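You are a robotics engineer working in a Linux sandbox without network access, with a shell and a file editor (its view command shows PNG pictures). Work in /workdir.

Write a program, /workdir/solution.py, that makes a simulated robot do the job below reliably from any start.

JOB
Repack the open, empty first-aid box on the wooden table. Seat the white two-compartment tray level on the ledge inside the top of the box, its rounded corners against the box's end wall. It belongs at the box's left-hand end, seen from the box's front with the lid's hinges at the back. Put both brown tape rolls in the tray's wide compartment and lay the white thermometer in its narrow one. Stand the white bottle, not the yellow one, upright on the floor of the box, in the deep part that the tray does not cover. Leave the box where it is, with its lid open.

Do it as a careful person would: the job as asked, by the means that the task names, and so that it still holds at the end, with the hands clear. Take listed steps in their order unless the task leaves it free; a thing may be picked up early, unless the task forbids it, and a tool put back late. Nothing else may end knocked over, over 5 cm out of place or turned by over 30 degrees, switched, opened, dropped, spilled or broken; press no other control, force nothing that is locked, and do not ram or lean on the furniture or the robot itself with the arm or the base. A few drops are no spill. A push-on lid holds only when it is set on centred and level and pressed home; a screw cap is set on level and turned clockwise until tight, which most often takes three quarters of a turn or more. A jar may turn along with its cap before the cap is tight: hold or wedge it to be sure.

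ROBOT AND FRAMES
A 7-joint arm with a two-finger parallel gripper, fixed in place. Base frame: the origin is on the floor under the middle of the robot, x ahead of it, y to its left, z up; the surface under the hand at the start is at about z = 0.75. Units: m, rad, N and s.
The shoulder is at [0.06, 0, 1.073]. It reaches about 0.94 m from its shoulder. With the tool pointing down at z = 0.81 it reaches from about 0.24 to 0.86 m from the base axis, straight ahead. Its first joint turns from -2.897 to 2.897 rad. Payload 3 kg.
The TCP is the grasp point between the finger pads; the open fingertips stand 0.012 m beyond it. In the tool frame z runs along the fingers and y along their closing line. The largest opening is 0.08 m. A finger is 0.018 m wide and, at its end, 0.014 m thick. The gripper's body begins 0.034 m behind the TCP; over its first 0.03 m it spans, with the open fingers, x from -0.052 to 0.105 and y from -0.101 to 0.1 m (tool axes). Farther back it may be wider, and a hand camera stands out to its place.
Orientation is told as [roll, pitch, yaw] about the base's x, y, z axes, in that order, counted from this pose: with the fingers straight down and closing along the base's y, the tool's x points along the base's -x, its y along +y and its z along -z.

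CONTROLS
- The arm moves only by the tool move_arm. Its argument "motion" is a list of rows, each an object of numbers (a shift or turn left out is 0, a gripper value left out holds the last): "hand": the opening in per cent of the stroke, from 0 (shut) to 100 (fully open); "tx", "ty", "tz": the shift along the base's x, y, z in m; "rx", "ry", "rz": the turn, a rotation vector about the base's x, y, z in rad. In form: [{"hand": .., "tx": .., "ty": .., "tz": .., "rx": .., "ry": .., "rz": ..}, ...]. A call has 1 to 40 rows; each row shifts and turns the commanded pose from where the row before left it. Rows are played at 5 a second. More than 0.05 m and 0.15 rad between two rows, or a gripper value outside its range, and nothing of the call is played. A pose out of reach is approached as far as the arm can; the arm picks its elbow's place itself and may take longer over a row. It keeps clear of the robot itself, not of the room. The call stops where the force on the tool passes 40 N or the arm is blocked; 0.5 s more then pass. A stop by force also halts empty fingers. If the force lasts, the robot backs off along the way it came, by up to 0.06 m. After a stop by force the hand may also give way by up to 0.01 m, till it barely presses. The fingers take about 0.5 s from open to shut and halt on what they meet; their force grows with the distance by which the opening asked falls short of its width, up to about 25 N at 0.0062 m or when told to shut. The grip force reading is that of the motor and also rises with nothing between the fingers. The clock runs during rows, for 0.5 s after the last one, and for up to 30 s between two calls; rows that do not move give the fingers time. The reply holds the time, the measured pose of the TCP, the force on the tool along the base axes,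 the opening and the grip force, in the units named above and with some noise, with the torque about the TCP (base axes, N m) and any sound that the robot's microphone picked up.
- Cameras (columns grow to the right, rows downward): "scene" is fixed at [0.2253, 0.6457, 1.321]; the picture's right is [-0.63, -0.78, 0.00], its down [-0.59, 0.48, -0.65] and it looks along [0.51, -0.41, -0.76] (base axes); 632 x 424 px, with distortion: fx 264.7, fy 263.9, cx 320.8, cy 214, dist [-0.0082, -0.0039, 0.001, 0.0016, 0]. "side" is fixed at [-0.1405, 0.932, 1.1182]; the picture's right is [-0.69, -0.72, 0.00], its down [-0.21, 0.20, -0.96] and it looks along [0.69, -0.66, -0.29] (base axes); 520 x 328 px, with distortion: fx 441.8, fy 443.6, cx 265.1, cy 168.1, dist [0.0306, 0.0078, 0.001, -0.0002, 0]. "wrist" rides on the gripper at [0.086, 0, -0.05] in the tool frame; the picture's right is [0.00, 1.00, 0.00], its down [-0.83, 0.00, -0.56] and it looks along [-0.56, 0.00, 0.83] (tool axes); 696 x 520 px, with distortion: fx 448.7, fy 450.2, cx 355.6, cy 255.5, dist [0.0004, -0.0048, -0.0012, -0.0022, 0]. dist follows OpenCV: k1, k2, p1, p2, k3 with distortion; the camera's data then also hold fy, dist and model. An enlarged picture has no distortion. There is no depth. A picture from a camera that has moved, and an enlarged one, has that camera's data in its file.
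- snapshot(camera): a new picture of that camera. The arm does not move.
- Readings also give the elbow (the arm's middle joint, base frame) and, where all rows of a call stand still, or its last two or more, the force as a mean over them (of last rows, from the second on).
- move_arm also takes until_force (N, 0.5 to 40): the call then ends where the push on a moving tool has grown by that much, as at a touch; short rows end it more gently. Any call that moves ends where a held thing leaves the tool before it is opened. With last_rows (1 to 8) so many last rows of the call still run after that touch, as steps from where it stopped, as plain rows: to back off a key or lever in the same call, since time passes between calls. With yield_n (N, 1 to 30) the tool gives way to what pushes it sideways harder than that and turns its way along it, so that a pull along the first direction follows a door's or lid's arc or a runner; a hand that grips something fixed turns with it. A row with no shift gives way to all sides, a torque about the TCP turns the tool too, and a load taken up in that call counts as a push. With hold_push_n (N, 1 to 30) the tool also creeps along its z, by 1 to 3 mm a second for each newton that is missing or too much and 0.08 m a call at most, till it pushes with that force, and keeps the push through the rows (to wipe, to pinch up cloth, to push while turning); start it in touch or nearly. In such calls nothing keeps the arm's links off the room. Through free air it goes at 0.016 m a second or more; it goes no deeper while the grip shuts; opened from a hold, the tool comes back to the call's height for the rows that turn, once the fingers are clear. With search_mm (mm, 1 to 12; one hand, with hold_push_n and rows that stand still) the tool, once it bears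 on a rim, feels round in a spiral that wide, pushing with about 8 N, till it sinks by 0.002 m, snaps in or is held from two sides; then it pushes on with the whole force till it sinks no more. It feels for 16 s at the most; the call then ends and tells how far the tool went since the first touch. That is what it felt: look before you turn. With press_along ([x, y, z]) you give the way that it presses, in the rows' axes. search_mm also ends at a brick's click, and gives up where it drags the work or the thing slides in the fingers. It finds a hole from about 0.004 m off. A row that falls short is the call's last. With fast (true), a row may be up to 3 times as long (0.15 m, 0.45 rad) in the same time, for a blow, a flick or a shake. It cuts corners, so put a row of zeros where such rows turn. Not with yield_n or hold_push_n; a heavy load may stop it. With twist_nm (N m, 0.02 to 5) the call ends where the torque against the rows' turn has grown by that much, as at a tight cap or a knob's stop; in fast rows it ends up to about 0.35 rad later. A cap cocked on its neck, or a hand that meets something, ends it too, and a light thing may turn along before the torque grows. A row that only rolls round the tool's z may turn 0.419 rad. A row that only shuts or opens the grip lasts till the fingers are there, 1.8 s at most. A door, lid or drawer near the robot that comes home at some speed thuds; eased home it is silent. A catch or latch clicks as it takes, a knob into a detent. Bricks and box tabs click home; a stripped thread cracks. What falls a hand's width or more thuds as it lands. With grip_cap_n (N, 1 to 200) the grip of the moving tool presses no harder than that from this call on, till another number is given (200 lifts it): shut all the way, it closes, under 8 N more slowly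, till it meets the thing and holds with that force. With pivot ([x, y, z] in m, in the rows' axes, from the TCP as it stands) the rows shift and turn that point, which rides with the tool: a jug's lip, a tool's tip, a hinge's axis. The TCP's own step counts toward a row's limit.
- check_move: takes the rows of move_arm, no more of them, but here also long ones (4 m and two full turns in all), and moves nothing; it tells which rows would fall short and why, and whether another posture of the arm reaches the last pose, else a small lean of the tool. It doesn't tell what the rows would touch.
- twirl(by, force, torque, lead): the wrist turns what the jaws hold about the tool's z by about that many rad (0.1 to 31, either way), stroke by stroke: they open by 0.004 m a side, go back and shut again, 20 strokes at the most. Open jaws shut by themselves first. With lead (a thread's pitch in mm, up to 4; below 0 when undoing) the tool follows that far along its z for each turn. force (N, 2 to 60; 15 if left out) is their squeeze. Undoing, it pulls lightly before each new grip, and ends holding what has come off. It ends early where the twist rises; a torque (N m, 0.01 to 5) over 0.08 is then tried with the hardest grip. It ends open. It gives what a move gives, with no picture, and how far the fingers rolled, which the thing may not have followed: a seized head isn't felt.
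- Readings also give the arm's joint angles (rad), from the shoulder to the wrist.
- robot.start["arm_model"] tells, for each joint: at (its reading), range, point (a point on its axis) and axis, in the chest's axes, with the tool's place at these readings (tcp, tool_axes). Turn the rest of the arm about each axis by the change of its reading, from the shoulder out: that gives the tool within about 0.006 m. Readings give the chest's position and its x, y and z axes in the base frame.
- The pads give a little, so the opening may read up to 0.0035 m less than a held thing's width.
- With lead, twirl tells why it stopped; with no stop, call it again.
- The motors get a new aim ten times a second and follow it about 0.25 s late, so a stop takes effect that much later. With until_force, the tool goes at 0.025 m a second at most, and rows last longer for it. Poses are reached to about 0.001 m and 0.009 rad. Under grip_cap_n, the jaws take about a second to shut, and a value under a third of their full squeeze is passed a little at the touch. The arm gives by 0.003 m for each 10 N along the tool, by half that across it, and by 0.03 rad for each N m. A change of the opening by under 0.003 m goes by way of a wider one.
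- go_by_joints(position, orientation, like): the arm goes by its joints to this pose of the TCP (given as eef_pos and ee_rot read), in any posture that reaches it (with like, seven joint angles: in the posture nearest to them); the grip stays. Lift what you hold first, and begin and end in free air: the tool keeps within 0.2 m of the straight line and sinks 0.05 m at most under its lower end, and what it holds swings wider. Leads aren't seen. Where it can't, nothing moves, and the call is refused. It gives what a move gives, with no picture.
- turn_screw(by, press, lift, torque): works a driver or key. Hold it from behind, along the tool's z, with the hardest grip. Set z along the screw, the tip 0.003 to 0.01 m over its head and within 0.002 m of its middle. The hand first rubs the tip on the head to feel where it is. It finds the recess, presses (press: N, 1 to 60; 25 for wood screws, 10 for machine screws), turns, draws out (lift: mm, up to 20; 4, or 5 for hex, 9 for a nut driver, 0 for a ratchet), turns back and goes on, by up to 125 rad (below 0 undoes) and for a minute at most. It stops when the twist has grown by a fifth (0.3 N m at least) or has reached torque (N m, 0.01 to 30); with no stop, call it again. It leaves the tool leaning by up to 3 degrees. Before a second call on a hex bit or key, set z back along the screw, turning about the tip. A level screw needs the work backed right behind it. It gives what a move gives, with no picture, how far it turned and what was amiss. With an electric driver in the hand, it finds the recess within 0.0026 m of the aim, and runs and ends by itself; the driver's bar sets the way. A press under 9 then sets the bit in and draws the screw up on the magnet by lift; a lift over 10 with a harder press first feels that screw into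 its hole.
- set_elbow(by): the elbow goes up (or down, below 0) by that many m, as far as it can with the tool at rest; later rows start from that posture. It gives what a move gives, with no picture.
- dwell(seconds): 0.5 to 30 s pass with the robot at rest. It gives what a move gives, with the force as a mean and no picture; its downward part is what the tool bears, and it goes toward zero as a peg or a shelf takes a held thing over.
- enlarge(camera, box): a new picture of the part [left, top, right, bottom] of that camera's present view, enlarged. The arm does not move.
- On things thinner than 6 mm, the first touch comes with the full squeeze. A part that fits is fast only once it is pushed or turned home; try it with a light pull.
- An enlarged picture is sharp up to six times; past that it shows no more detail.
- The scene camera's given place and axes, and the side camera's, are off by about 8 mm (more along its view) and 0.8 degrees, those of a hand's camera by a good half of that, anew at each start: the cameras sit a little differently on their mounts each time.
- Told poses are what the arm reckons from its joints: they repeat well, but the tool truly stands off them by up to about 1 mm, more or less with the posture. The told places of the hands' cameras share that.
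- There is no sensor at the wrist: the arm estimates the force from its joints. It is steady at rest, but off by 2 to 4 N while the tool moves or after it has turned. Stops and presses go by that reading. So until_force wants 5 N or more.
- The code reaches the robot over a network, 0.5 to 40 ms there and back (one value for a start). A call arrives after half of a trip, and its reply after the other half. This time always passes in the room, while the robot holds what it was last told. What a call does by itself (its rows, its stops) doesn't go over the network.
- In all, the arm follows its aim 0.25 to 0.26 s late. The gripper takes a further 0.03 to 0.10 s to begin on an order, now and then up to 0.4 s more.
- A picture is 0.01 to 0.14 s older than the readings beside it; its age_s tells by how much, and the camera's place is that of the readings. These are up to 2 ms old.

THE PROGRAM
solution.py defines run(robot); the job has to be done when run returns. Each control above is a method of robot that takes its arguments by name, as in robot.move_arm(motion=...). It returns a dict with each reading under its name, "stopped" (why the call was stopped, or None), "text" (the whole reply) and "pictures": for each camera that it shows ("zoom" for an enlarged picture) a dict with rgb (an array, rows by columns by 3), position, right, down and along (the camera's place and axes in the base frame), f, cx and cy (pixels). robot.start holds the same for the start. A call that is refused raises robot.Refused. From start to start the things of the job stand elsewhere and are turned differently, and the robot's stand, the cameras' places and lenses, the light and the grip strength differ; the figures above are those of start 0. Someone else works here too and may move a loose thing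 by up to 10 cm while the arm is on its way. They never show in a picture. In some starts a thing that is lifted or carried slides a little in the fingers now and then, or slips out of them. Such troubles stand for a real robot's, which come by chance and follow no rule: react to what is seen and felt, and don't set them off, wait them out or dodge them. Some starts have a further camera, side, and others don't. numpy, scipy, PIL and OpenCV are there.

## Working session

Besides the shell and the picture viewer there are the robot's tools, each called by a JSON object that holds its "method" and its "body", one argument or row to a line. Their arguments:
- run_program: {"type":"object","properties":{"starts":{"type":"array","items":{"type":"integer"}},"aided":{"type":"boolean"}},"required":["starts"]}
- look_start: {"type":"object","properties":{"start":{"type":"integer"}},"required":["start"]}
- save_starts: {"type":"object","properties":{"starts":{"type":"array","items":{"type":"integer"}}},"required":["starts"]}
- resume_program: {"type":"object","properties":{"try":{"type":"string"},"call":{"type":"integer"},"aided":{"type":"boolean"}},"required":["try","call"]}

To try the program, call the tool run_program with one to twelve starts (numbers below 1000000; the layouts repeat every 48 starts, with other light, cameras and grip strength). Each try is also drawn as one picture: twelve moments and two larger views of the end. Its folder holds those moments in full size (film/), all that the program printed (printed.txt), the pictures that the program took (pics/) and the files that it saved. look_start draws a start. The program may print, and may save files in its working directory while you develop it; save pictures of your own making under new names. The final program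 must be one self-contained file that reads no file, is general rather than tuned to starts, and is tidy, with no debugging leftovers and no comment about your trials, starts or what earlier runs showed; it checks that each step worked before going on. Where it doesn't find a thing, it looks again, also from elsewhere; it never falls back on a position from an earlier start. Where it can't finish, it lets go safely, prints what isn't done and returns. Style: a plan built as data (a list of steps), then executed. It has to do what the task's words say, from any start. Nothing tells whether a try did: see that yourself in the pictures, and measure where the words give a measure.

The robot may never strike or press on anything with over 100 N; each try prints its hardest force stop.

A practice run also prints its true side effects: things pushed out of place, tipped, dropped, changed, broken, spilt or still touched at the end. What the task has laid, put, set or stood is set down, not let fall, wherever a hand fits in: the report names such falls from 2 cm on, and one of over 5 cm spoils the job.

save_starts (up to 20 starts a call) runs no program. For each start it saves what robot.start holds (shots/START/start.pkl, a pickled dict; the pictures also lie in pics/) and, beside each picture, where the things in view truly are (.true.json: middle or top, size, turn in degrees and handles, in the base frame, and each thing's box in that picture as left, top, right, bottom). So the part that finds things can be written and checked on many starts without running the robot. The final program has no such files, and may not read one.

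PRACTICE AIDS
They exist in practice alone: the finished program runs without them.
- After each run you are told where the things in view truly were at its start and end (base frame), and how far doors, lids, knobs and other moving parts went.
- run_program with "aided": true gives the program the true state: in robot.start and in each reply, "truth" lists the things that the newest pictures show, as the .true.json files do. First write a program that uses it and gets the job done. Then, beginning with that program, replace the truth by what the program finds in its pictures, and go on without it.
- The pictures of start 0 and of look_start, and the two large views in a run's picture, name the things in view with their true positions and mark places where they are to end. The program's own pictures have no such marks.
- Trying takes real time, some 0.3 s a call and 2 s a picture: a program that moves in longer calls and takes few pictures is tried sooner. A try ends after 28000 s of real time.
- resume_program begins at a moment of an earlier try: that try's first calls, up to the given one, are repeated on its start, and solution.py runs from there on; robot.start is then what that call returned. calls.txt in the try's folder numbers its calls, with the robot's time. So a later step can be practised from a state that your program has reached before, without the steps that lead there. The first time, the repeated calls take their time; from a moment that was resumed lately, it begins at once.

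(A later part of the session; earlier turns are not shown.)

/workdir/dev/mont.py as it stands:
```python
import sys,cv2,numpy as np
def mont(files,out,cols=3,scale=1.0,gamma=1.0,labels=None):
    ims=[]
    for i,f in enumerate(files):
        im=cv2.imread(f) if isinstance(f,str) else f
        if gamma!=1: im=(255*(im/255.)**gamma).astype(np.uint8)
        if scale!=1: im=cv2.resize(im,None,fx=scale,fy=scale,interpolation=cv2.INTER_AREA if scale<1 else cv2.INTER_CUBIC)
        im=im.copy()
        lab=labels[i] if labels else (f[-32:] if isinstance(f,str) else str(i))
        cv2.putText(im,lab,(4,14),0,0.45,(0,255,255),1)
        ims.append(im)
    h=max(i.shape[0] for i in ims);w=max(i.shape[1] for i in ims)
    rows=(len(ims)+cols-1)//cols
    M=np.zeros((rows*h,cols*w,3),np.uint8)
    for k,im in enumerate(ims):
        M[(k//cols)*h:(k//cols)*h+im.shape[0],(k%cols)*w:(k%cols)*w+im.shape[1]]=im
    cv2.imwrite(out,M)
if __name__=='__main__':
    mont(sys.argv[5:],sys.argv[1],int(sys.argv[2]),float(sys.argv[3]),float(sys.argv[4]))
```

View /workdir/view/a.png

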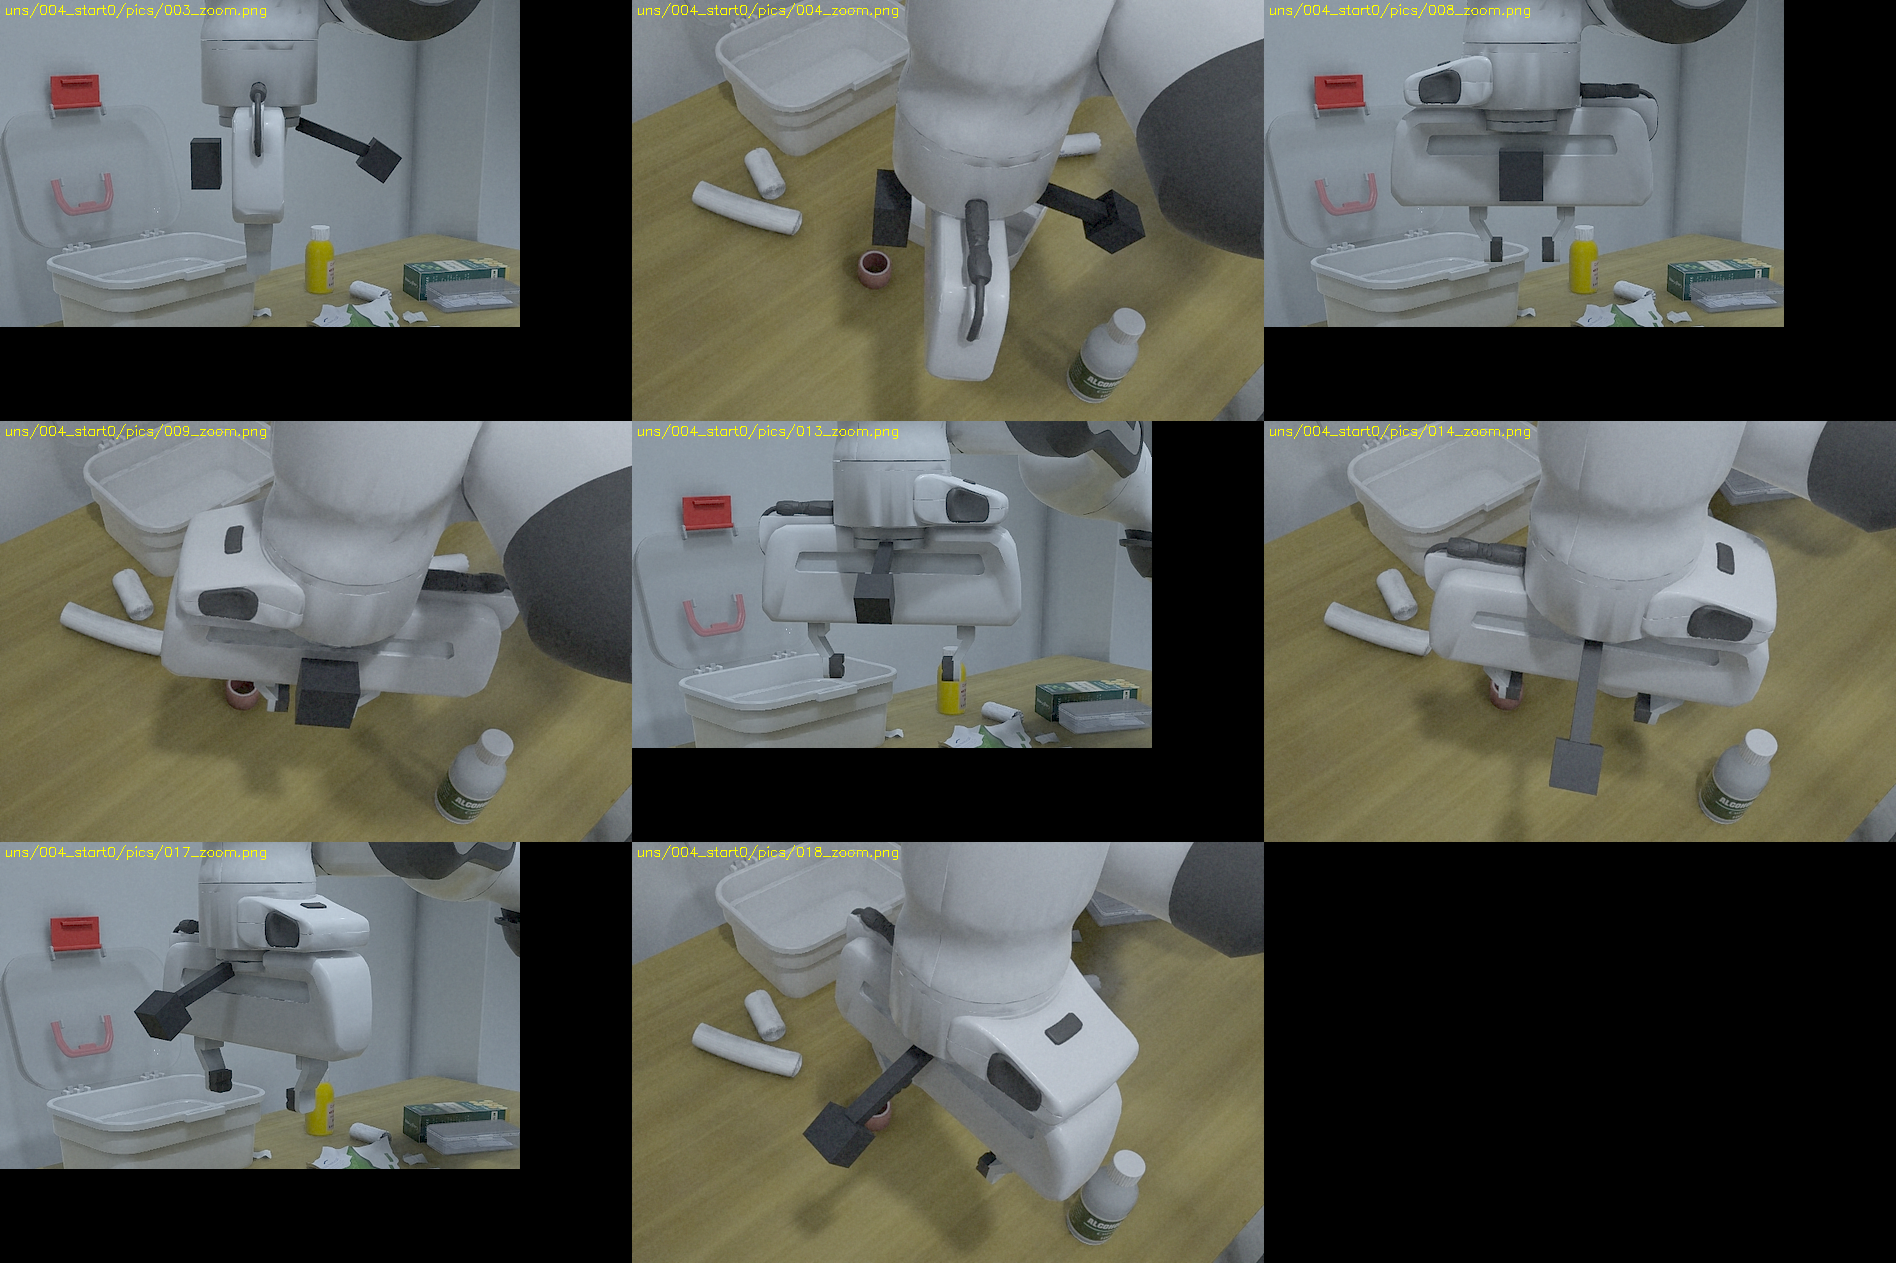

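```bash
cd /workdir; cat > dev/base.py <<'E'
import numpy as np, time, pickle, os, sys
from scipy.spatial.transform import Rotation as Rot
R0=np.diag([-1.,1,-1])
def pose(r): return np.array(r['eef_pos']), Rot.from_euler('xyz',r['ee_rot']).as_matrix()@R0
def Rz(a): return Rot.from_euler('z',a,degrees=True).as_matrix()
def Ry(a): return Rot.from_euler('y',a,degrees=True).as_matrix()
def tool(yaw,lean=0): return Rz(yaw)@Ry(-lean)@R0
CAM=np.array([0.086,0,-0.05])
def view(target,dist,yaw,off):
    "camera sees target 'off' degrees from vertical; target at 8 deg above picture centre"
    lean=off-26
    R=tool(yaw,lean)
    d=Rz(yaw)@np.array([np.sin(np.radians(off)),0,-np.cos(np.radians(off))])
    return np.array(target)-d*dist-R@CAM,R
class Arm:
    def __init__(s,robot):
        s.robot=robot; s.r=robot.start; s.p,s.R=pose(s.r); s.log=[]; s.az=0
    def go(s,p,R,hand=None,step=0.045,quiet=False,**k):
        d=np.array(p)-s.p; w=Rot.from_matrix(R@s.R.T).as_rotvec()
        n=int(max(1,np.ceil(max(np.linalg.norm(d)/step,np.linalg.norm(w)/0.14))))
        row=dict(zip(['tx','ty','tz','rx','ry','rz'],map(float,np.r_[d,w]/n)))
        if hand is not None: row['hand']=hand
        r=s.robot.move_arm(motion=[row]*n,**k); s.r=r
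        s.p,s.R=np.array(p,float),R
        p1,R1=pose(r)
        extra=[k for k in r if k not in ('stopped','text','t','eef_pos','ee_rot','contact_force','wrist_torque','grip_width','gripper_force','joint angles','elbow','chest position','chest axes','truth','pictures',"joints allow a turn about the tool's z of")]
        if not quiet: print('t',r['t'],'n',n,'err',(1000*(p1-p)).round(1),Rot.from_matrix(R1@R.T).as_rotvec().round(3),'F',r['contact_force'],'w',r['grip_width'],r['gripper_force'],'q',r['joint angles'],r['stopped'],[(k,r[k]) for k in extra])
        if r['stopped'] or np.linalg.norm(p1-p)>0.006: s.p,s.R=p1,R1
        return r
    def snap(s,tag,zoom=None):
        s.r=s.robot.dwell(seconds=0.5)
        rd={k:v for k,v in s.r.items() if k!='pictures'}
        r=s.robot.snapshot(camera='wrist')
        s.log.append(dict(tag=tag,pic=r['pictures']['wrist'],read=rd,truth=r.get('truth')))
        for z in zoom or []:
            r=s.robot.enlarge(camera='wrist',box=z)
            s.log.append(dict(tag=tag+'_z',pic=r['pictures']['zoom'],read=rd,truth=r.get('truth')))
        return r
    def save(s): pickle.dump(s.log,open('log.pkl','wb'))
E
cat > solution.py <<'E'
import sys; sys.path.insert(0,'/workdir/dev')
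from base import *
def run(robot):
    a=Arm(robot)
    T={}
    for t in robot.start['truth']: T.setdefault(t['name'],t)
    tray=np.array(T['lift-out tray']['centre']); box=np.array([0.78,0.239,0.83])
    def via(p,R):
        a.go(np.r_[a.p[:2],max(a.p[2],0.95)],a.R,quiet=True); a.go(np.r_[p[:2],max(p[2],0.95)],R,quiet=True); a.go(p,R)
    for yaw,off,d in ((18,0,.24),(18,45,.24),(108,0,.24),(108,45,.24),(-60,30,.24),(190,40,.26)):
        p,R=view(tray,d,yaw,off); via(p,R); a.snap('tray',[[150,30,560,370]])
    a.go(a.p+[0,0,.1],tool(100))
    for yaw,off,d in ((0,45,.40),(0,20,.34),(50,30,.36),(-40,35,.36),(0,60,.36)):
        p,R=view(box,d,yaw,off); via(p,R); a.snap('box',[[120,20,600,380]])
    a.go([.5,.3,1.05],tool(20))
    for yaw,off,d in ((100,0,.18),(100,55,.2),(10,30,.2)):
        p,R=view(T['digital thermometer']['centre'],d,yaw,off); via(p,R); a.snap('thermo',[[180,60,530,320]])
    for yaw,off,d in ((60,0,.18),(60,55,.2)):
        p,R=view([0.36, 0.618, 0.762],d,yaw,off); via(p,R); a.snap('roll',[[280,135,430,250]])
    for yaw,off,d in ((150,10,.24),(200,55,.26)):
        p,R=view([0.29, 0.299, 0.81],d,yaw,off); a.go(np.r_[a.p[:2],1.0],tool(120)); via(p,R); a.snap('bottle',[[200,70,510,320]])
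    a.go([.4,.45,1.0],tool(120))
    for h in (100,50,25,0):
        a.go([.4,.45,0.95],tool(46),hand=h);a.go([.4,.45,0.95],tool(46),hand=h); a.snap('fingers%d'%h,[[100,300,600,520]])
    a.save()
E
```

```text
(no output)
```

{"method": "run_program", "body": {
  "starts": [0],
  "aided": true
}}

```text
start 0: the program ran to its end; ended at 115 s after 133 calls; force stops 0; side effects: none; picture: runs/005_start0/film.png
truly, at the start (base frame, m): lift-out tray middle [0.509, 0.246, 0.766], turned -72.0 degrees; first-aid box ledge top [0.777, 0.294, 0.814], turned -89.0 degrees; plaster tape roll middle [0.512, 0.38, 0.762], turned -105.0 degrees; wide tray well top [0.503, 0.265, 0.753], turned -72.0 degrees; plaster tape roll middle [0.36, 0.618, 0.762], turned -140.0 degrees; digital thermometer middle [0.465, 0.655, 0.755], turned 10.0 degrees; narrow tray well top [0.522, 0.208, 0.753], turned -72.0 degrees; alcohol bottle middle [0.29, 0.299, 0.806], turned -104.0 degrees; bottle cap middle [0.29, 0.299, 0.857], turned -104.0 degrees; long wrapped bandage middle [0.517, 0.084, 0.762]; torn paper sleeve middle [0.641, 0.064, 0.754], its own corners [[0.612, 0.088, 0.754], [0.63, 0.032, 0.759], [0.674, 0.042, 0.765], [0.654, 0.098, 0.76]], 100% lying open; long gauze roll middle [0.669, 0.44, 0.763]; torn foil wrapper middle [0.612, 0.031, 0.753], its own corners [[0.592, 0.101, 0.75], [0.531, 0.041, 0.762], [0.636, -0.049, 0.77], [0.684, 0.022, 0.759]], 100% lying open; short gauze roll middle [0.702, 0.392, 0.764]
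truly, at the end (base frame, m): lift-out tray middle [0.509, 0.246, 0.766], turned -72.0 degrees; first-aid box ledge top [0.777, 0.294, 0.814], turned -89.0 degrees; plaster tape roll middle [0.512, 0.38, 0.762], turned -105.0 degrees; plaster tape roll middle [0.36, 0.618, 0.762], turned -140.0 degrees; digital thermometer middle [0.465, 0.655, 0.755], turned 10.0 degrees; narrow tray well top [0.522, 0.208, 0.753], turned -72.0 degrees; alcohol bottle middle [0.29, 0.299, 0.806], turned -104.0 degrees; bottle cap middle [0.29, 0.299, 0.857], turned -104.0 degrees; thermometer button middle [0.412, 0.646, 0.762], slid to -0.0 (shut 0.0, open 0.001); long gauze roll middle [0.669, 0.44, 0.763]; short gauze roll middle [0.702, 0.392, 0.764]; long wrapped bandage middle [0.517, 0.084, 0.762]
truly, parts that move: red latch turns from 0 (shut) to 70 (open) degrees: 70.7 at the start, 70.7 to 70.7 on the way, 70.7 at the end; first-aid box lid turns from 0 (shut) to 90 (open) degrees: 107.7 at the start, 107.7 to 107.7 on the way, 107.7 at the end; red carry handle turns from 0 (shut) to 90 (open) degrees: 0.3 at the start, 0.3 to 0.3 on the way, 0.3 at the end; thermometer button slides from 0 (shut) to 1 (open) mm: -0 at the start, -0 to -0 on the way, -0 at the end
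 far as the arm can', 'row 1 (row 1: the arm is stretched; short by 0.02 m and 0.087 rad)')]
t 84.5 n 2 err [ 0.5 -0.3  0. ] [0.003 0.001 0.001] F [-0.5, -0.2, -3.1] w 0.0799 0.0 q [2.182, 0.789, -0.993, 2.103, 1.562, 0.414, -0.979] None []
t 88.0 n 9 err [ 0.4 -0.2 -0.3] [-0.003 -0.002  0.006] F [-1.1, -1.3, -5.3] w 0.0799 0.0 q [2.149, 0.656, -1.211, 1.829, 0.674, 1.148, -1.395] None []
t 91.9 n 1 err [ 0.7 -0.4 -0.1] [-0.002 -0.003  0.002] F [0.5, -2.8, -4.8] w 0.0799 0.1 q [1.808, -0.482, -0.733, 2.702, -0.74, 0.984, -1.005] None [('mean force', [0.57, -2.63, -4.78])]
t 94.6 n 5 err [ 1.  -0.5 -0.2] [ 0.001 -0.002 -0.   ] F [-0.5, -2.3, -4.8] w 0.0799 0.1 q [1.744, -0.586, -0.77, 2.693, -0.494, 0.955, -0.728] None []
t 98.8 n 1 err [ 0.3 -0.  -0.7] [-0.001 -0.003  0.006] F [-0.8, 0.4, -7.2] w 0.0799 0.1 q [2.632, -0.771, -1.754, 2.047, -0.466, 1.442, -2.325] None [('mean force', [-0.88, 0.4, -7.21])]
t 102.6 n 11 err [-0.2  0.   0.6] [-0.002  0.003  0.003] F [0.0, -1.8, -5.5] w 0.0799 0.0 q [2.857, -0.401, -1.855, 2.079, -0.461, 0.997, -0.852] None []
t 105.1 n 10 err [ 0.  -0.2  0.2] [0. 0. 0.] F [-0.2, 0.5, -1.2] w 0.0799 0.0 q [2.859, -0.641, -1.838, 2.096, -0.754, 1.002, 0.623] None []
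t 105.9 n 1 err [ 0.  -0.2  0.1] [-0.001  0.001  0.004] F [0.2, 0.1, -1.5] w 0.0799 0.1 q [2.859, -0.641, -1.838, 2.096, -0.752, 1.002, 0.62] None [('mean force', [0.16, 0.1, -1.5])]
t 107.9 n 1 err [ 0.1 -0.2  0.1] [-0.001  0.001  0.004] F [0.3, 0.1, -1.6] w 0.0399 0.0 q [2.859, -0.641, -1.838, 2.096, -0.752, 1.002, 0.62] None [('mean force', [0.28, 0.09, -1.61])]
t 108.7 n 1 err [ 0.1 -0.3  0.1] [-0.001  0.001  0.004] F [0.3, 0.1, -1.6] w 0.0399 0.0 q [2.859, -0.641, -1.84, 2.096, -0.752, 1.002, 0.62] None [('mean force', [0.26, 0.1, -1.58])]
t 110.7 n 1 err [ 0.1 -0.2  0.1] [-0.001  0.001  0.004] F [0.3, -0.1, -1.6] w 0.0201 0.2 q [2.859, -0.641, -1.84, 2.096, -0.752, 1.002, 0.62] None [('mean force', [0.3, -0.04, -1.59])]
t 111.5 n 1 err [ 0.  -0.2  0.1] [-0.001  0.001  0.004] F [0.3, 0.0, -1.5] w 0.0201 0.0 q [2.859, -0.641, -1.838, 2.096, -0.752, 1.002, 0.62] None [('mean force', [0.29, -0.07, -1.53])]
t 113.5 n 1 err [ 0.1 -0.3  0.1] [-0.001  0.001  0.004] F [0.1, -0.1, -1.6] w 0.0 19.7 q [2.859, -0.641, -1.84, 2.096, -0.752, 1.002, 0.62] None [('mean force', [0.14, -0.1, -1.61])]
t 114.2 n 1 err [ 0.1 -0.3  0.1] [-0.001  0.001  0.004] F [0.2, 0.0, -1.6] w 0.0 19.9 q [2.859, -0.641, -1.84, 2.096, -0.752, 1.002, 0.62] None [('mean force', [0.17, -0.1, -1.62])]
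```

```bash
cd /workdir; cut -c1-330 runs/005_start0/printed.txt | head -14; python3 - <<'E'
import pickle,sys,cv2
sys.path.insert(0,'dev')
from mont import mont
L=pickle.load(open('runs/005_start0/log.pkl','rb'))
def m(tags,out):
    I=[i for i,l in enumerate(L) if l['tag'] in tags]
    mont([L[i]['pic']['rgb'][:,:,::-1] for i in I],out,3,0.95,0.7,[f"{i} {L[i]['tag']}" for i in I])
m(['tray_z'],'view/a.png'); m(['box_z'],'view/b.png'); m(['thermo_z','roll_z','bottle_z','fingers0_z','fingers50_z'],'view/c.png')
E
```

```text
t 3.0 n 1 err [ 0.   0.1 -0.1] [-0.001 -0.002  0.003] F [0.7, -0.8, 1.0] w 0.0799 0.0 q [0.525, 0.487, -0.073, 1.731, 0.094, 1.374, 0.098] None []
t 7.3 n 1 err [-0.3 -0.2 -0.2] [-0.002 -0.001  0.001] F [-0.3, 0.4, -1.1] w 0.0799 0.0 q [0.45, -0.094, 0.033, 2.777, -0.384, 0.141, 0.539] None []
t 13.0 n 1 err [ 0.2  0.6 -0.4] [-0.003 -0.003 -0.003] F [0.8, -2.5, -2.0] w 0.0799 0.1 q [0.674, 0.243, 0.051, 2.15, -0.515, 1.009, -0.824] None []
t 17.5 n 1 err [ 0.7 -0.1  0.1] [ 0.002  0.003 -0.001] F [-1.2, -1.4, -6.6] w 0.0799 0.1 q [0.328, 0.129, -0.042, 2.349, 0.513, 0.742, -1.991] None []
t 24.8 n 1 err [ 0.4 -1.1  0.4] [ 0.001 -0.002 -0.002] F [-1.2, 1.7, 3.4] w 0.0799 0.2 q [0.471, 0.105, 0.101, 2.339, -0.124, 0.705, 1.716] None []
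t 30.7 n 5 err [-27.4   3.1  14. ] [ 0.052 -0.03   0.59 ] F [0.1, 1.3, 7.1] w 0.0799 0.1 q [1.606, 1.724, -1.862, 1.88, 1.47, 2.021, 2.07] None [('out of reach, approached as far as the arm can', 'row 1 (row 1: joint 2, 7 at its end (1 is at the shoulder); short by 0.006 m and 0.122 rad)')]
t 32.5 n 16 err [ -0.1  -0.1 -99.2] [0.112 0.217 2.156] F [0.1, 1.0, 7.0] w 0.0799 0.2 q [1.606, 1.723, -1.864, 1.878, 1.468, 2.023, 2.07] None [('out of reach, approached as far as the arm can', 'row 1 (row 1: joint 2, 7 at its end (1 is at the shoulder); short by 0.005 m and 0.14 rad)')]
t 38.1 n 1 err [ 0.   0.2 -1.1] [ 0.002 -0.001  0.001] F [0.2, 0.6, 0.1] w 0.0799 0.0 q [1.85, 1.175, -1.827, 2.063, 1.196, 1.274, -0.283] None [('mean force', [0.15, 0.55, 0.09])]
t 42.3 n 1 err [ 0.2  0.4 -0.7] [ 0.    -0.004  0.   ] F [-1.3, 0.7, 0.6] w 0.0799 0.0 q [0.888, 1.079, -1.365, 0.909, 1.058, 1.822, -0.009] None [('mean force', [-1.19, 0.77, 0.62])]
t 46.8 n 1 err [ 0.4  0.6 -1.2] [ 0.004 -0.006 -0.005] F [0.2, -1.0, -2.5] w 0.0799 0.1 q [1.168, 0.941, -1.471, 1.445, 1.002, 1.531, -1.11] None [('mean force', [0.2, -0.82, -2.52])]
t 52.3 n 1 err [-0.1  1.1 -0.4] [-0.004 -0.002 -0.   ] F [0.4, -0.4, 2.2] w 0.0799 0.2 q [1.351, 1.192, -1.641, 1.33, 1.114, 1.599, 0.67] None [('mean force', [0.44, -0.33, 2.26])]
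t 56.7 n 1 err [-0.1  0.7 -0.9] [ 0.002 -0.002 -0.004] F [0.5, 0.9, -0.2] w 0.0799 0.1 q [2.049, 1.323, -1.676, 2.344, 1.527, 0.908, -0.372] None [('mean force', [0.43, 0.95, -0.14])]
t 59.4 n 5 err [-0.1  0.2 -0.3] [ 0.002 -0.005 -0.002] F [-0.8, -0.6, -1.4] w 0.0799 0.1 q [2.005, 1.063, -1.782, 2.072, 1.031, 1.494, -0.449] None []
t 63.7 n 4 err [ 10.3 -99.7 120.8] [ 0.107 -0.066 -0.336] F [0.7, -1.6, -2.0] w 0.0799 0.1 q [1.288, 1.304, -1.155, 0.445, 0.846, 1.908, -0.56] None [('out of reach, approached as far as the arm can', 'row 1 (row 1: the arm is stretched; short by 0.038 m and 0.087 rad)')]
```

View /workdir/view/a.png

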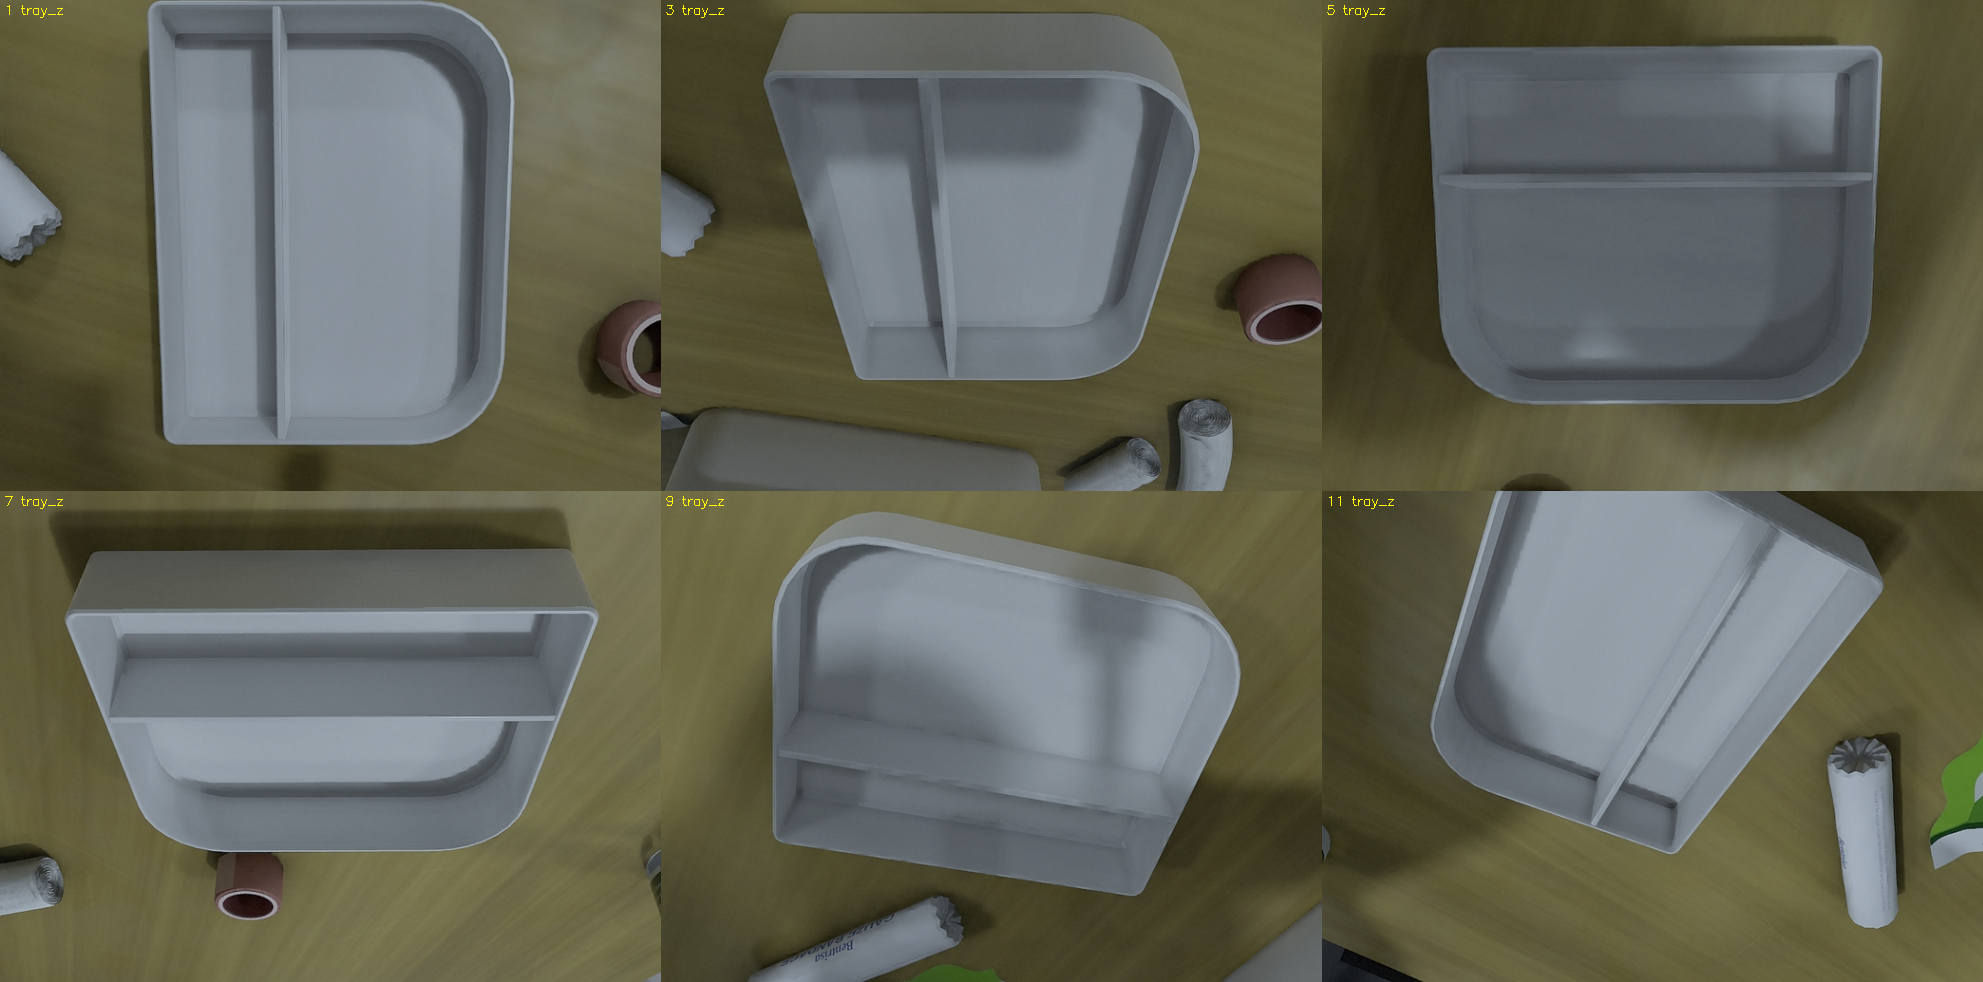

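View /workdir/view/b.png

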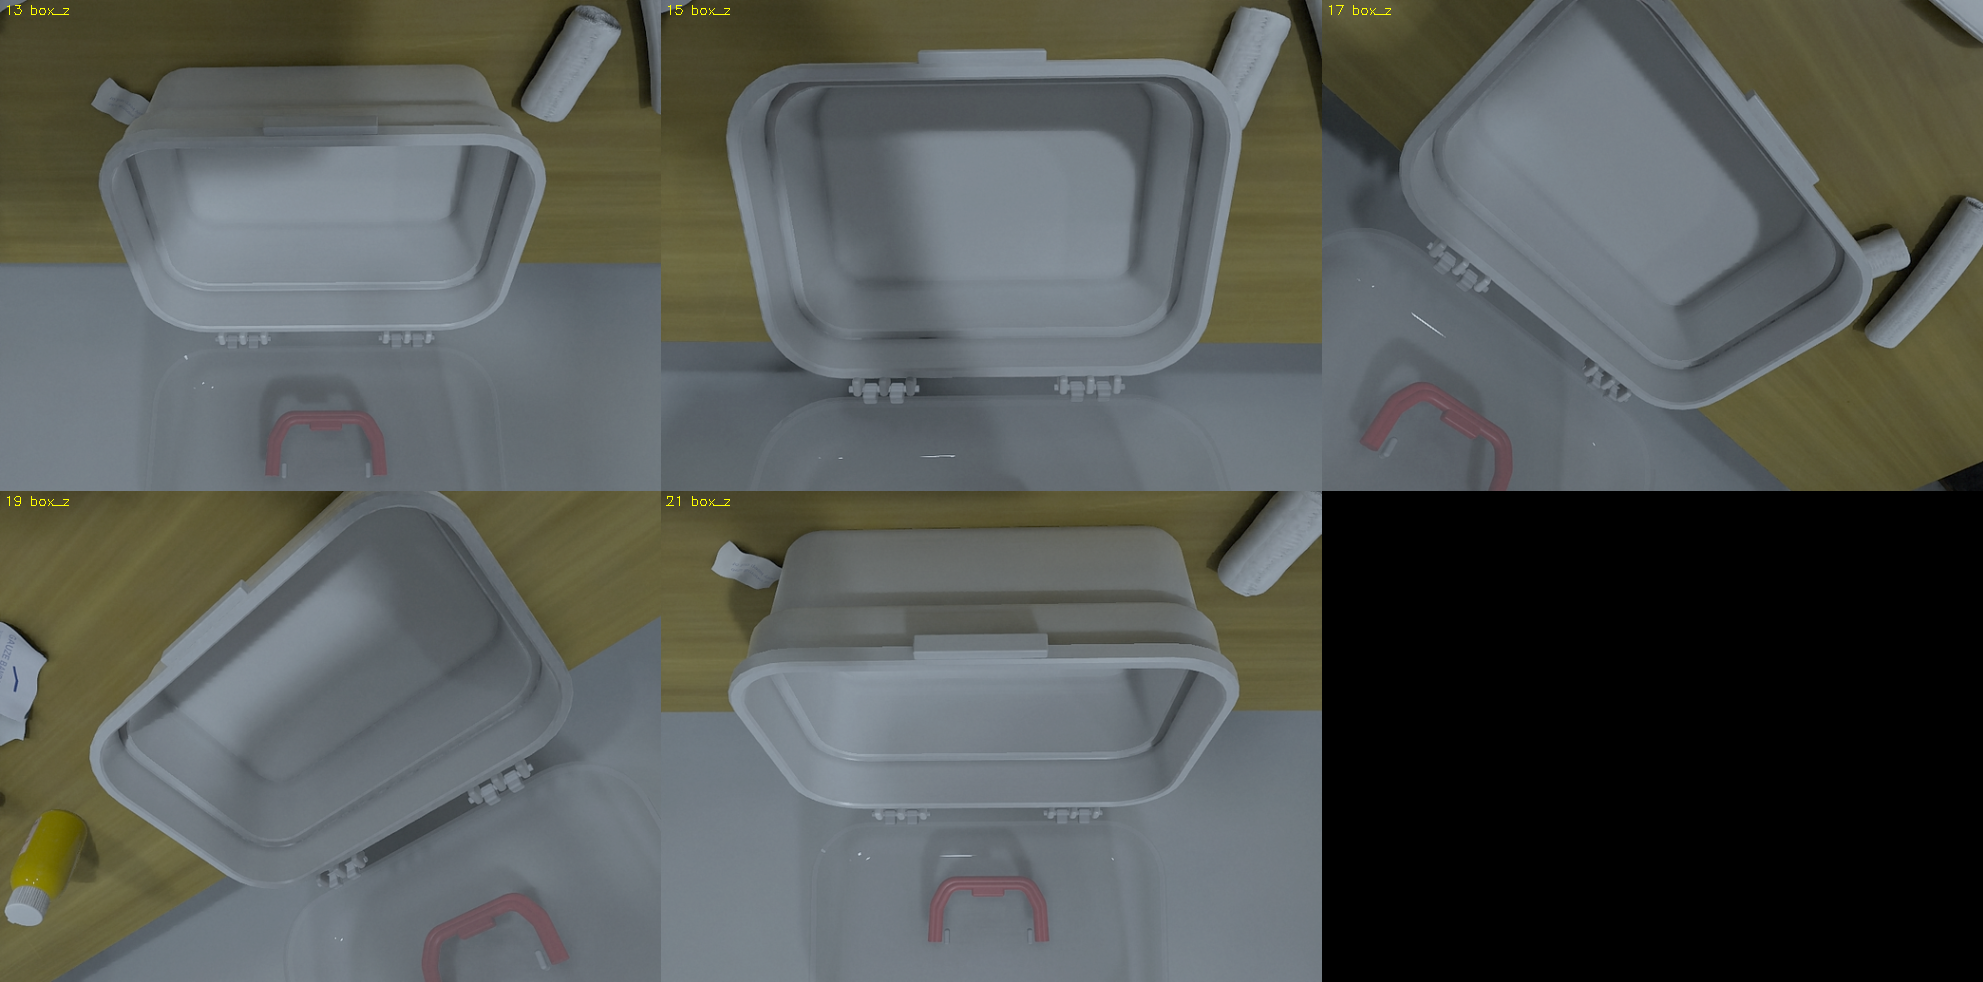

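View /workdir/view/c.png

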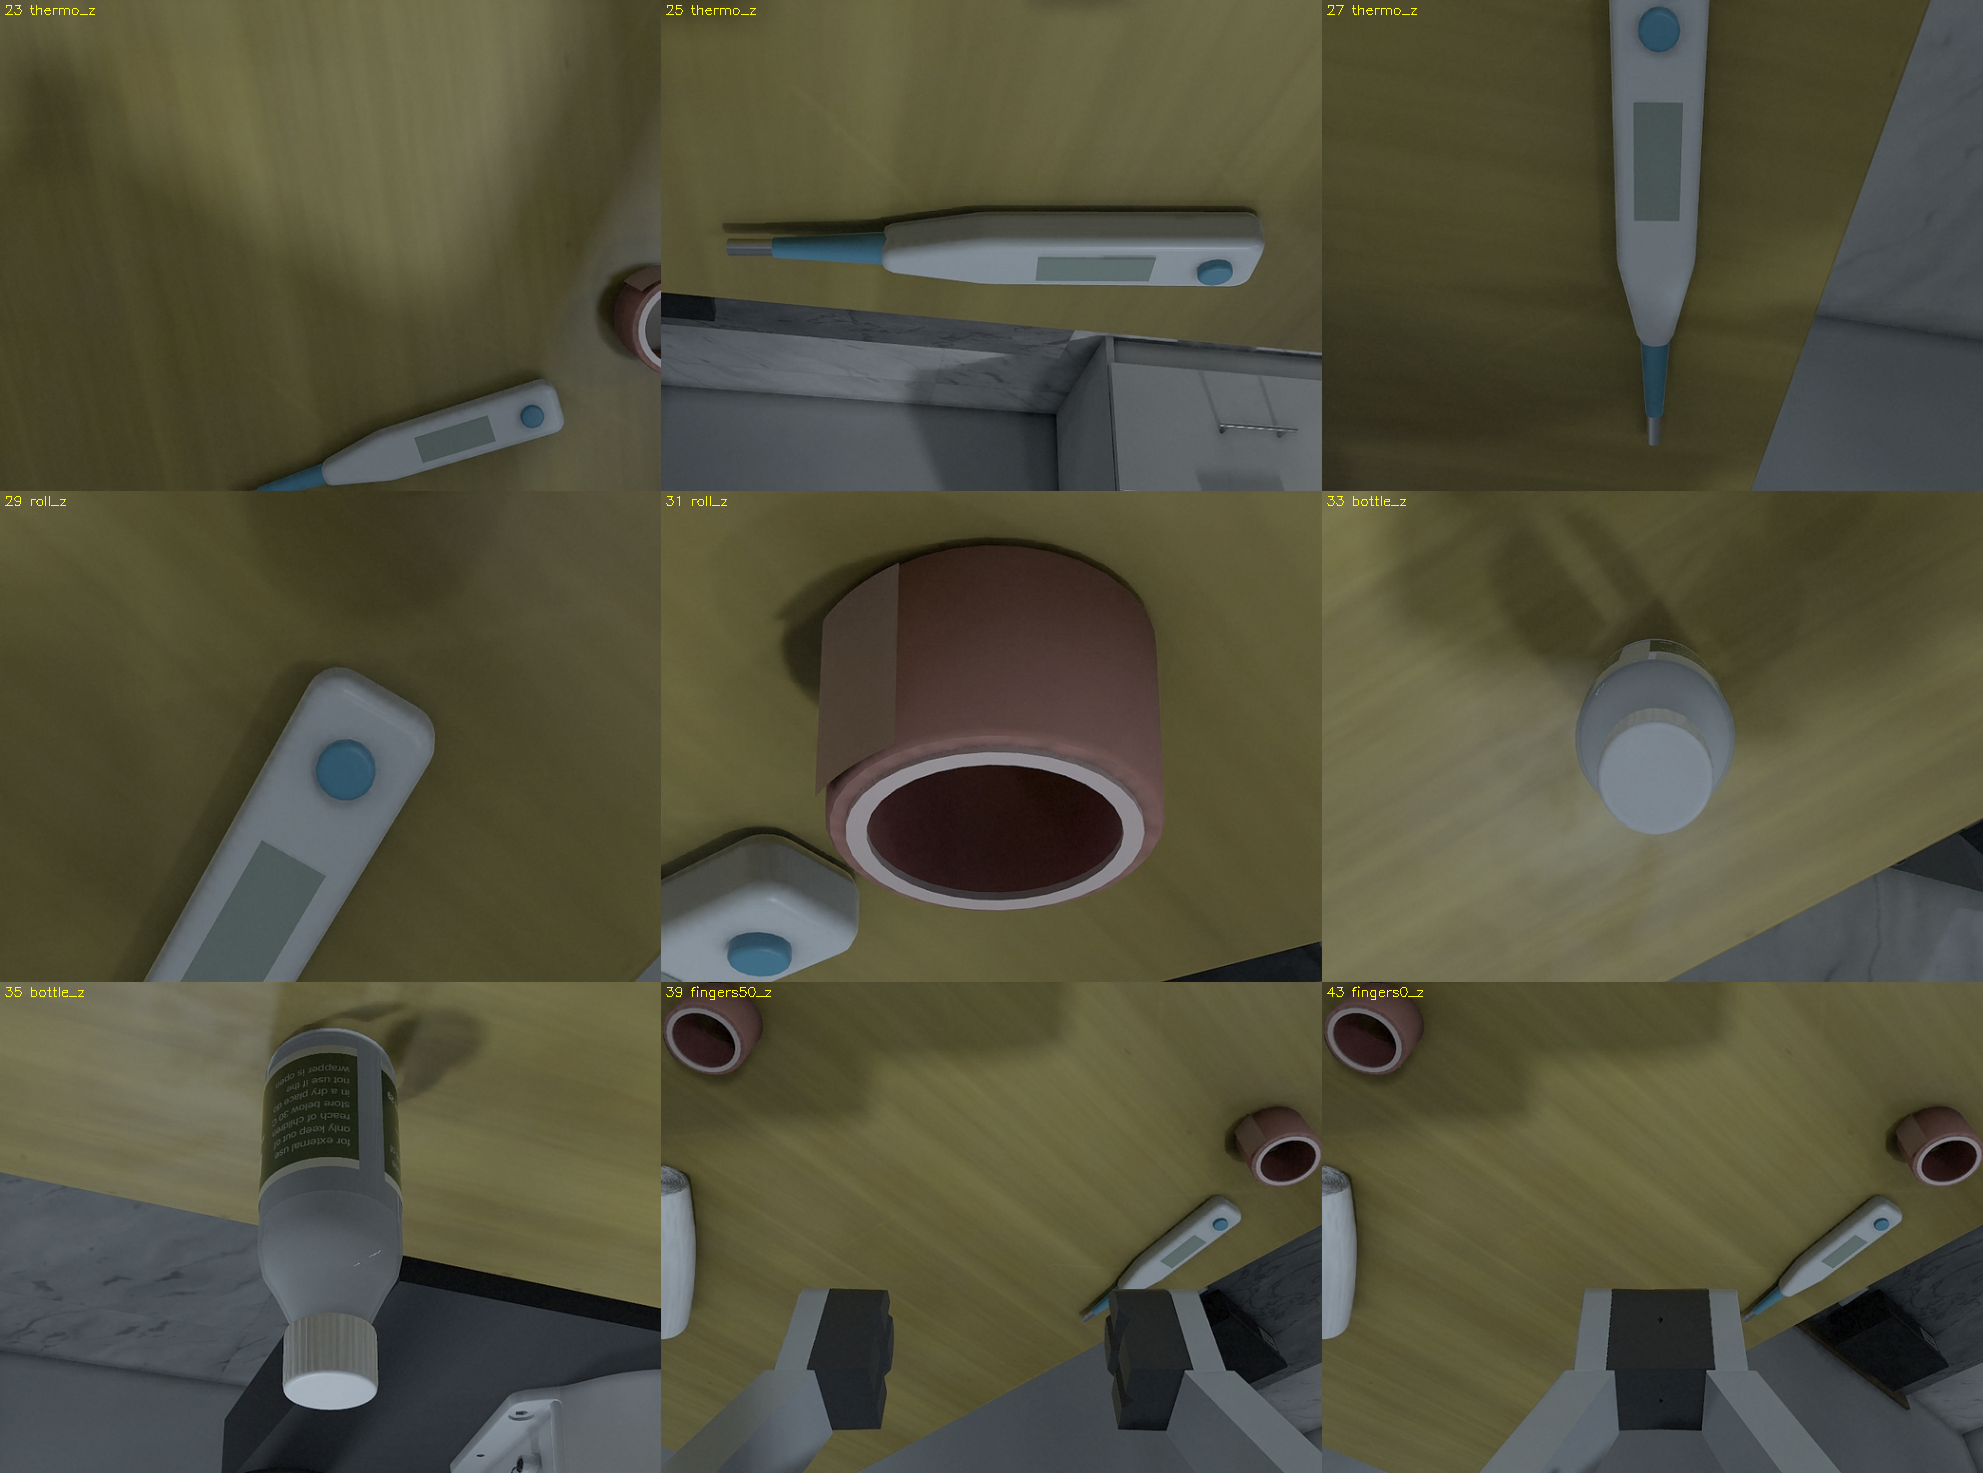

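```bash
cd /workdir; cat > dev/cal0.py <<'E'
import pickle,sys,cv2,numpy as np,time
from scipy.spatial.transform import Rotation as Rot
from scipy.optimize import least_squares
L=pickle.load(open(sys.argv[1],'rb'))
def norm(pic,uv):
    K=np.array([[pic['f'],0,pic['cx']],[0,pic.get('fy',pic['f']),pic['cy']],[0,0,1]])
    d=np.array(pic.get('dist',[0]*5),float)
    return np.c_[cv2.undistortPoints(uv.reshape(-1,1,2).astype(float),K,d).reshape(-1,2),np.ones(len(uv))]
sift=cv2.SIFT_create(1500,contrastThreshold=0.012)
V=[]
for l in L:
    pic=l['pic']; 
    if l['tag'].startswith('fingers') and l['tag']!='fingers100': continue
    g=cv2.cvtColor(pic['rgb'],cv2.COLOR_RGB2GRAY).astype(np.float32)
    g=np.log(g+8); g=g-cv2.GaussianBlur(g,(0,0),25); g=np.clip(128+g*150,0,255).astype(np.uint8)
    k,d=sift.detectAndCompute(g,None)
    uv=np.array([p.pt for p in k])-0.25
    A=np.c_[pic['right'],pic['down'],pic['along']]
    V.append((norm(pic,uv),d,A,pic['position'],l['read']['t']))
print([len(v[0]) for v in V])
M=[]
bf=cv2.BFMatcher()
for i in range(len(V)):
  for j in range(i):
    if V[i][4]==V[j][4]: continue
    m=[a for a,b in bf.knnMatch(V[i][1],V[j][1],2) if a.distance<0.75*b.distance]
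    for a in m: M.append((i,j,a.queryIdx,a.trainIdx))
M=np.array(M)
n1=np.array([V[i][0][a] for i,j,a,b in M]);n2=np.array([V[j][0][b] for i,j,a,b in M])
A=np.array([v[2] for v in V]);P=np.array([v[3] for v in V])
def res(x,sel):
    Rc=Rot.from_rotvec(x[3:6]).as_matrix()
    Ai=A@Rc;Pi=P+A@x[:3]
    i,j=M[sel,0],M[sel,1]
    d1=np.einsum('nij,nj->ni',Ai[i],n1[sel]);d2=np.einsum('nij,nj->ni',Ai[j],n2[sel])
    d1/=np.linalg.norm(d1,axis=1)[:,None];d2/=np.linalg.norm(d2,axis=1)[:,None]
    c=np.cross(d1,d2);cn=np.linalg.norm(c,axis=1);b=Pi[j]-Pi[i]
    t=np.einsum('ni,ni->n',np.cross(b,d2),c)/cn**2
    return np.einsum('ni,ni->n',b,c)/cn,Pi[i]+d1*t[:,None],cn
r,X,cn=res(np.zeros(6),slice(None))
sel=(abs(r)<.015)&(X[:,2]>.73)&(X[:,2]<.9)&(cn>.15)
print(len(M),sel.sum())
x=np.zeros(6)
for s in (.003,.001,.0005):
    x=least_squares(lambda x:res(x,sel)[0],x,loss='cauchy',f_scale=s).x
    r,X,_=res(x,sel); print(x[:3]*1000,np.degrees(x[3:]),np.median(abs(r))*1000,(abs(r)<.001).sum())
z=X[abs(r)<.001,2];print(np.histogram(z,np.arange(.74,.79,.002)))
np.save('dev/he.npy',x)
E
python3 dev/cal0.py runs/005_start0/log.pkl
```

```text
[1169, 511, 1314, 799, 1104, 678, 1247, 560, 1304, 669, 1500, 735, 1195, 751, 951, 568, 1158, 729, 1282, 680, 1061, 622, 1368, 445, 1014, 641, 1128, 689, 1327, 424, 998, 763, 1311, 424, 1286, 1014, 1349]
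17634 1101
[-1.52797011 -0.2680812  -8.25150352] [-0.10372725  0.07753471  0.00014466] 2.3198300199917634 382
[-0.94027562 -0.13128699 -8.61939767] [-1.30211836e-01  6.42498882e-05  5.95731808e-03] 2.2786154187096948 387
[-0.63899104 -0.08893418 -8.59648003] [-0.13791914 -0.03604878  0.00437162] 2.3075736029357947 384
(array([ 0,  1,  5,  8, 24, 42, 32, 19, 18, 18, 19,  6,  5,  7,  2,  7,  9,
       18,  8,  4,  5,  9,  3,  0,  3]), array([0.74 , 0.742, 0.744, 0.746, 0.748, 0.75 , 0.752, 0.754, 0.756,
       0.758, 0.76 , 0.762, 0.764, 0.766, 0.768, 0.77 , 0.772, 0.774,
       0.776, 0.778, 0.78 , 0.782, 0.784, 0.786, 0.788, 0.79 ]))
```

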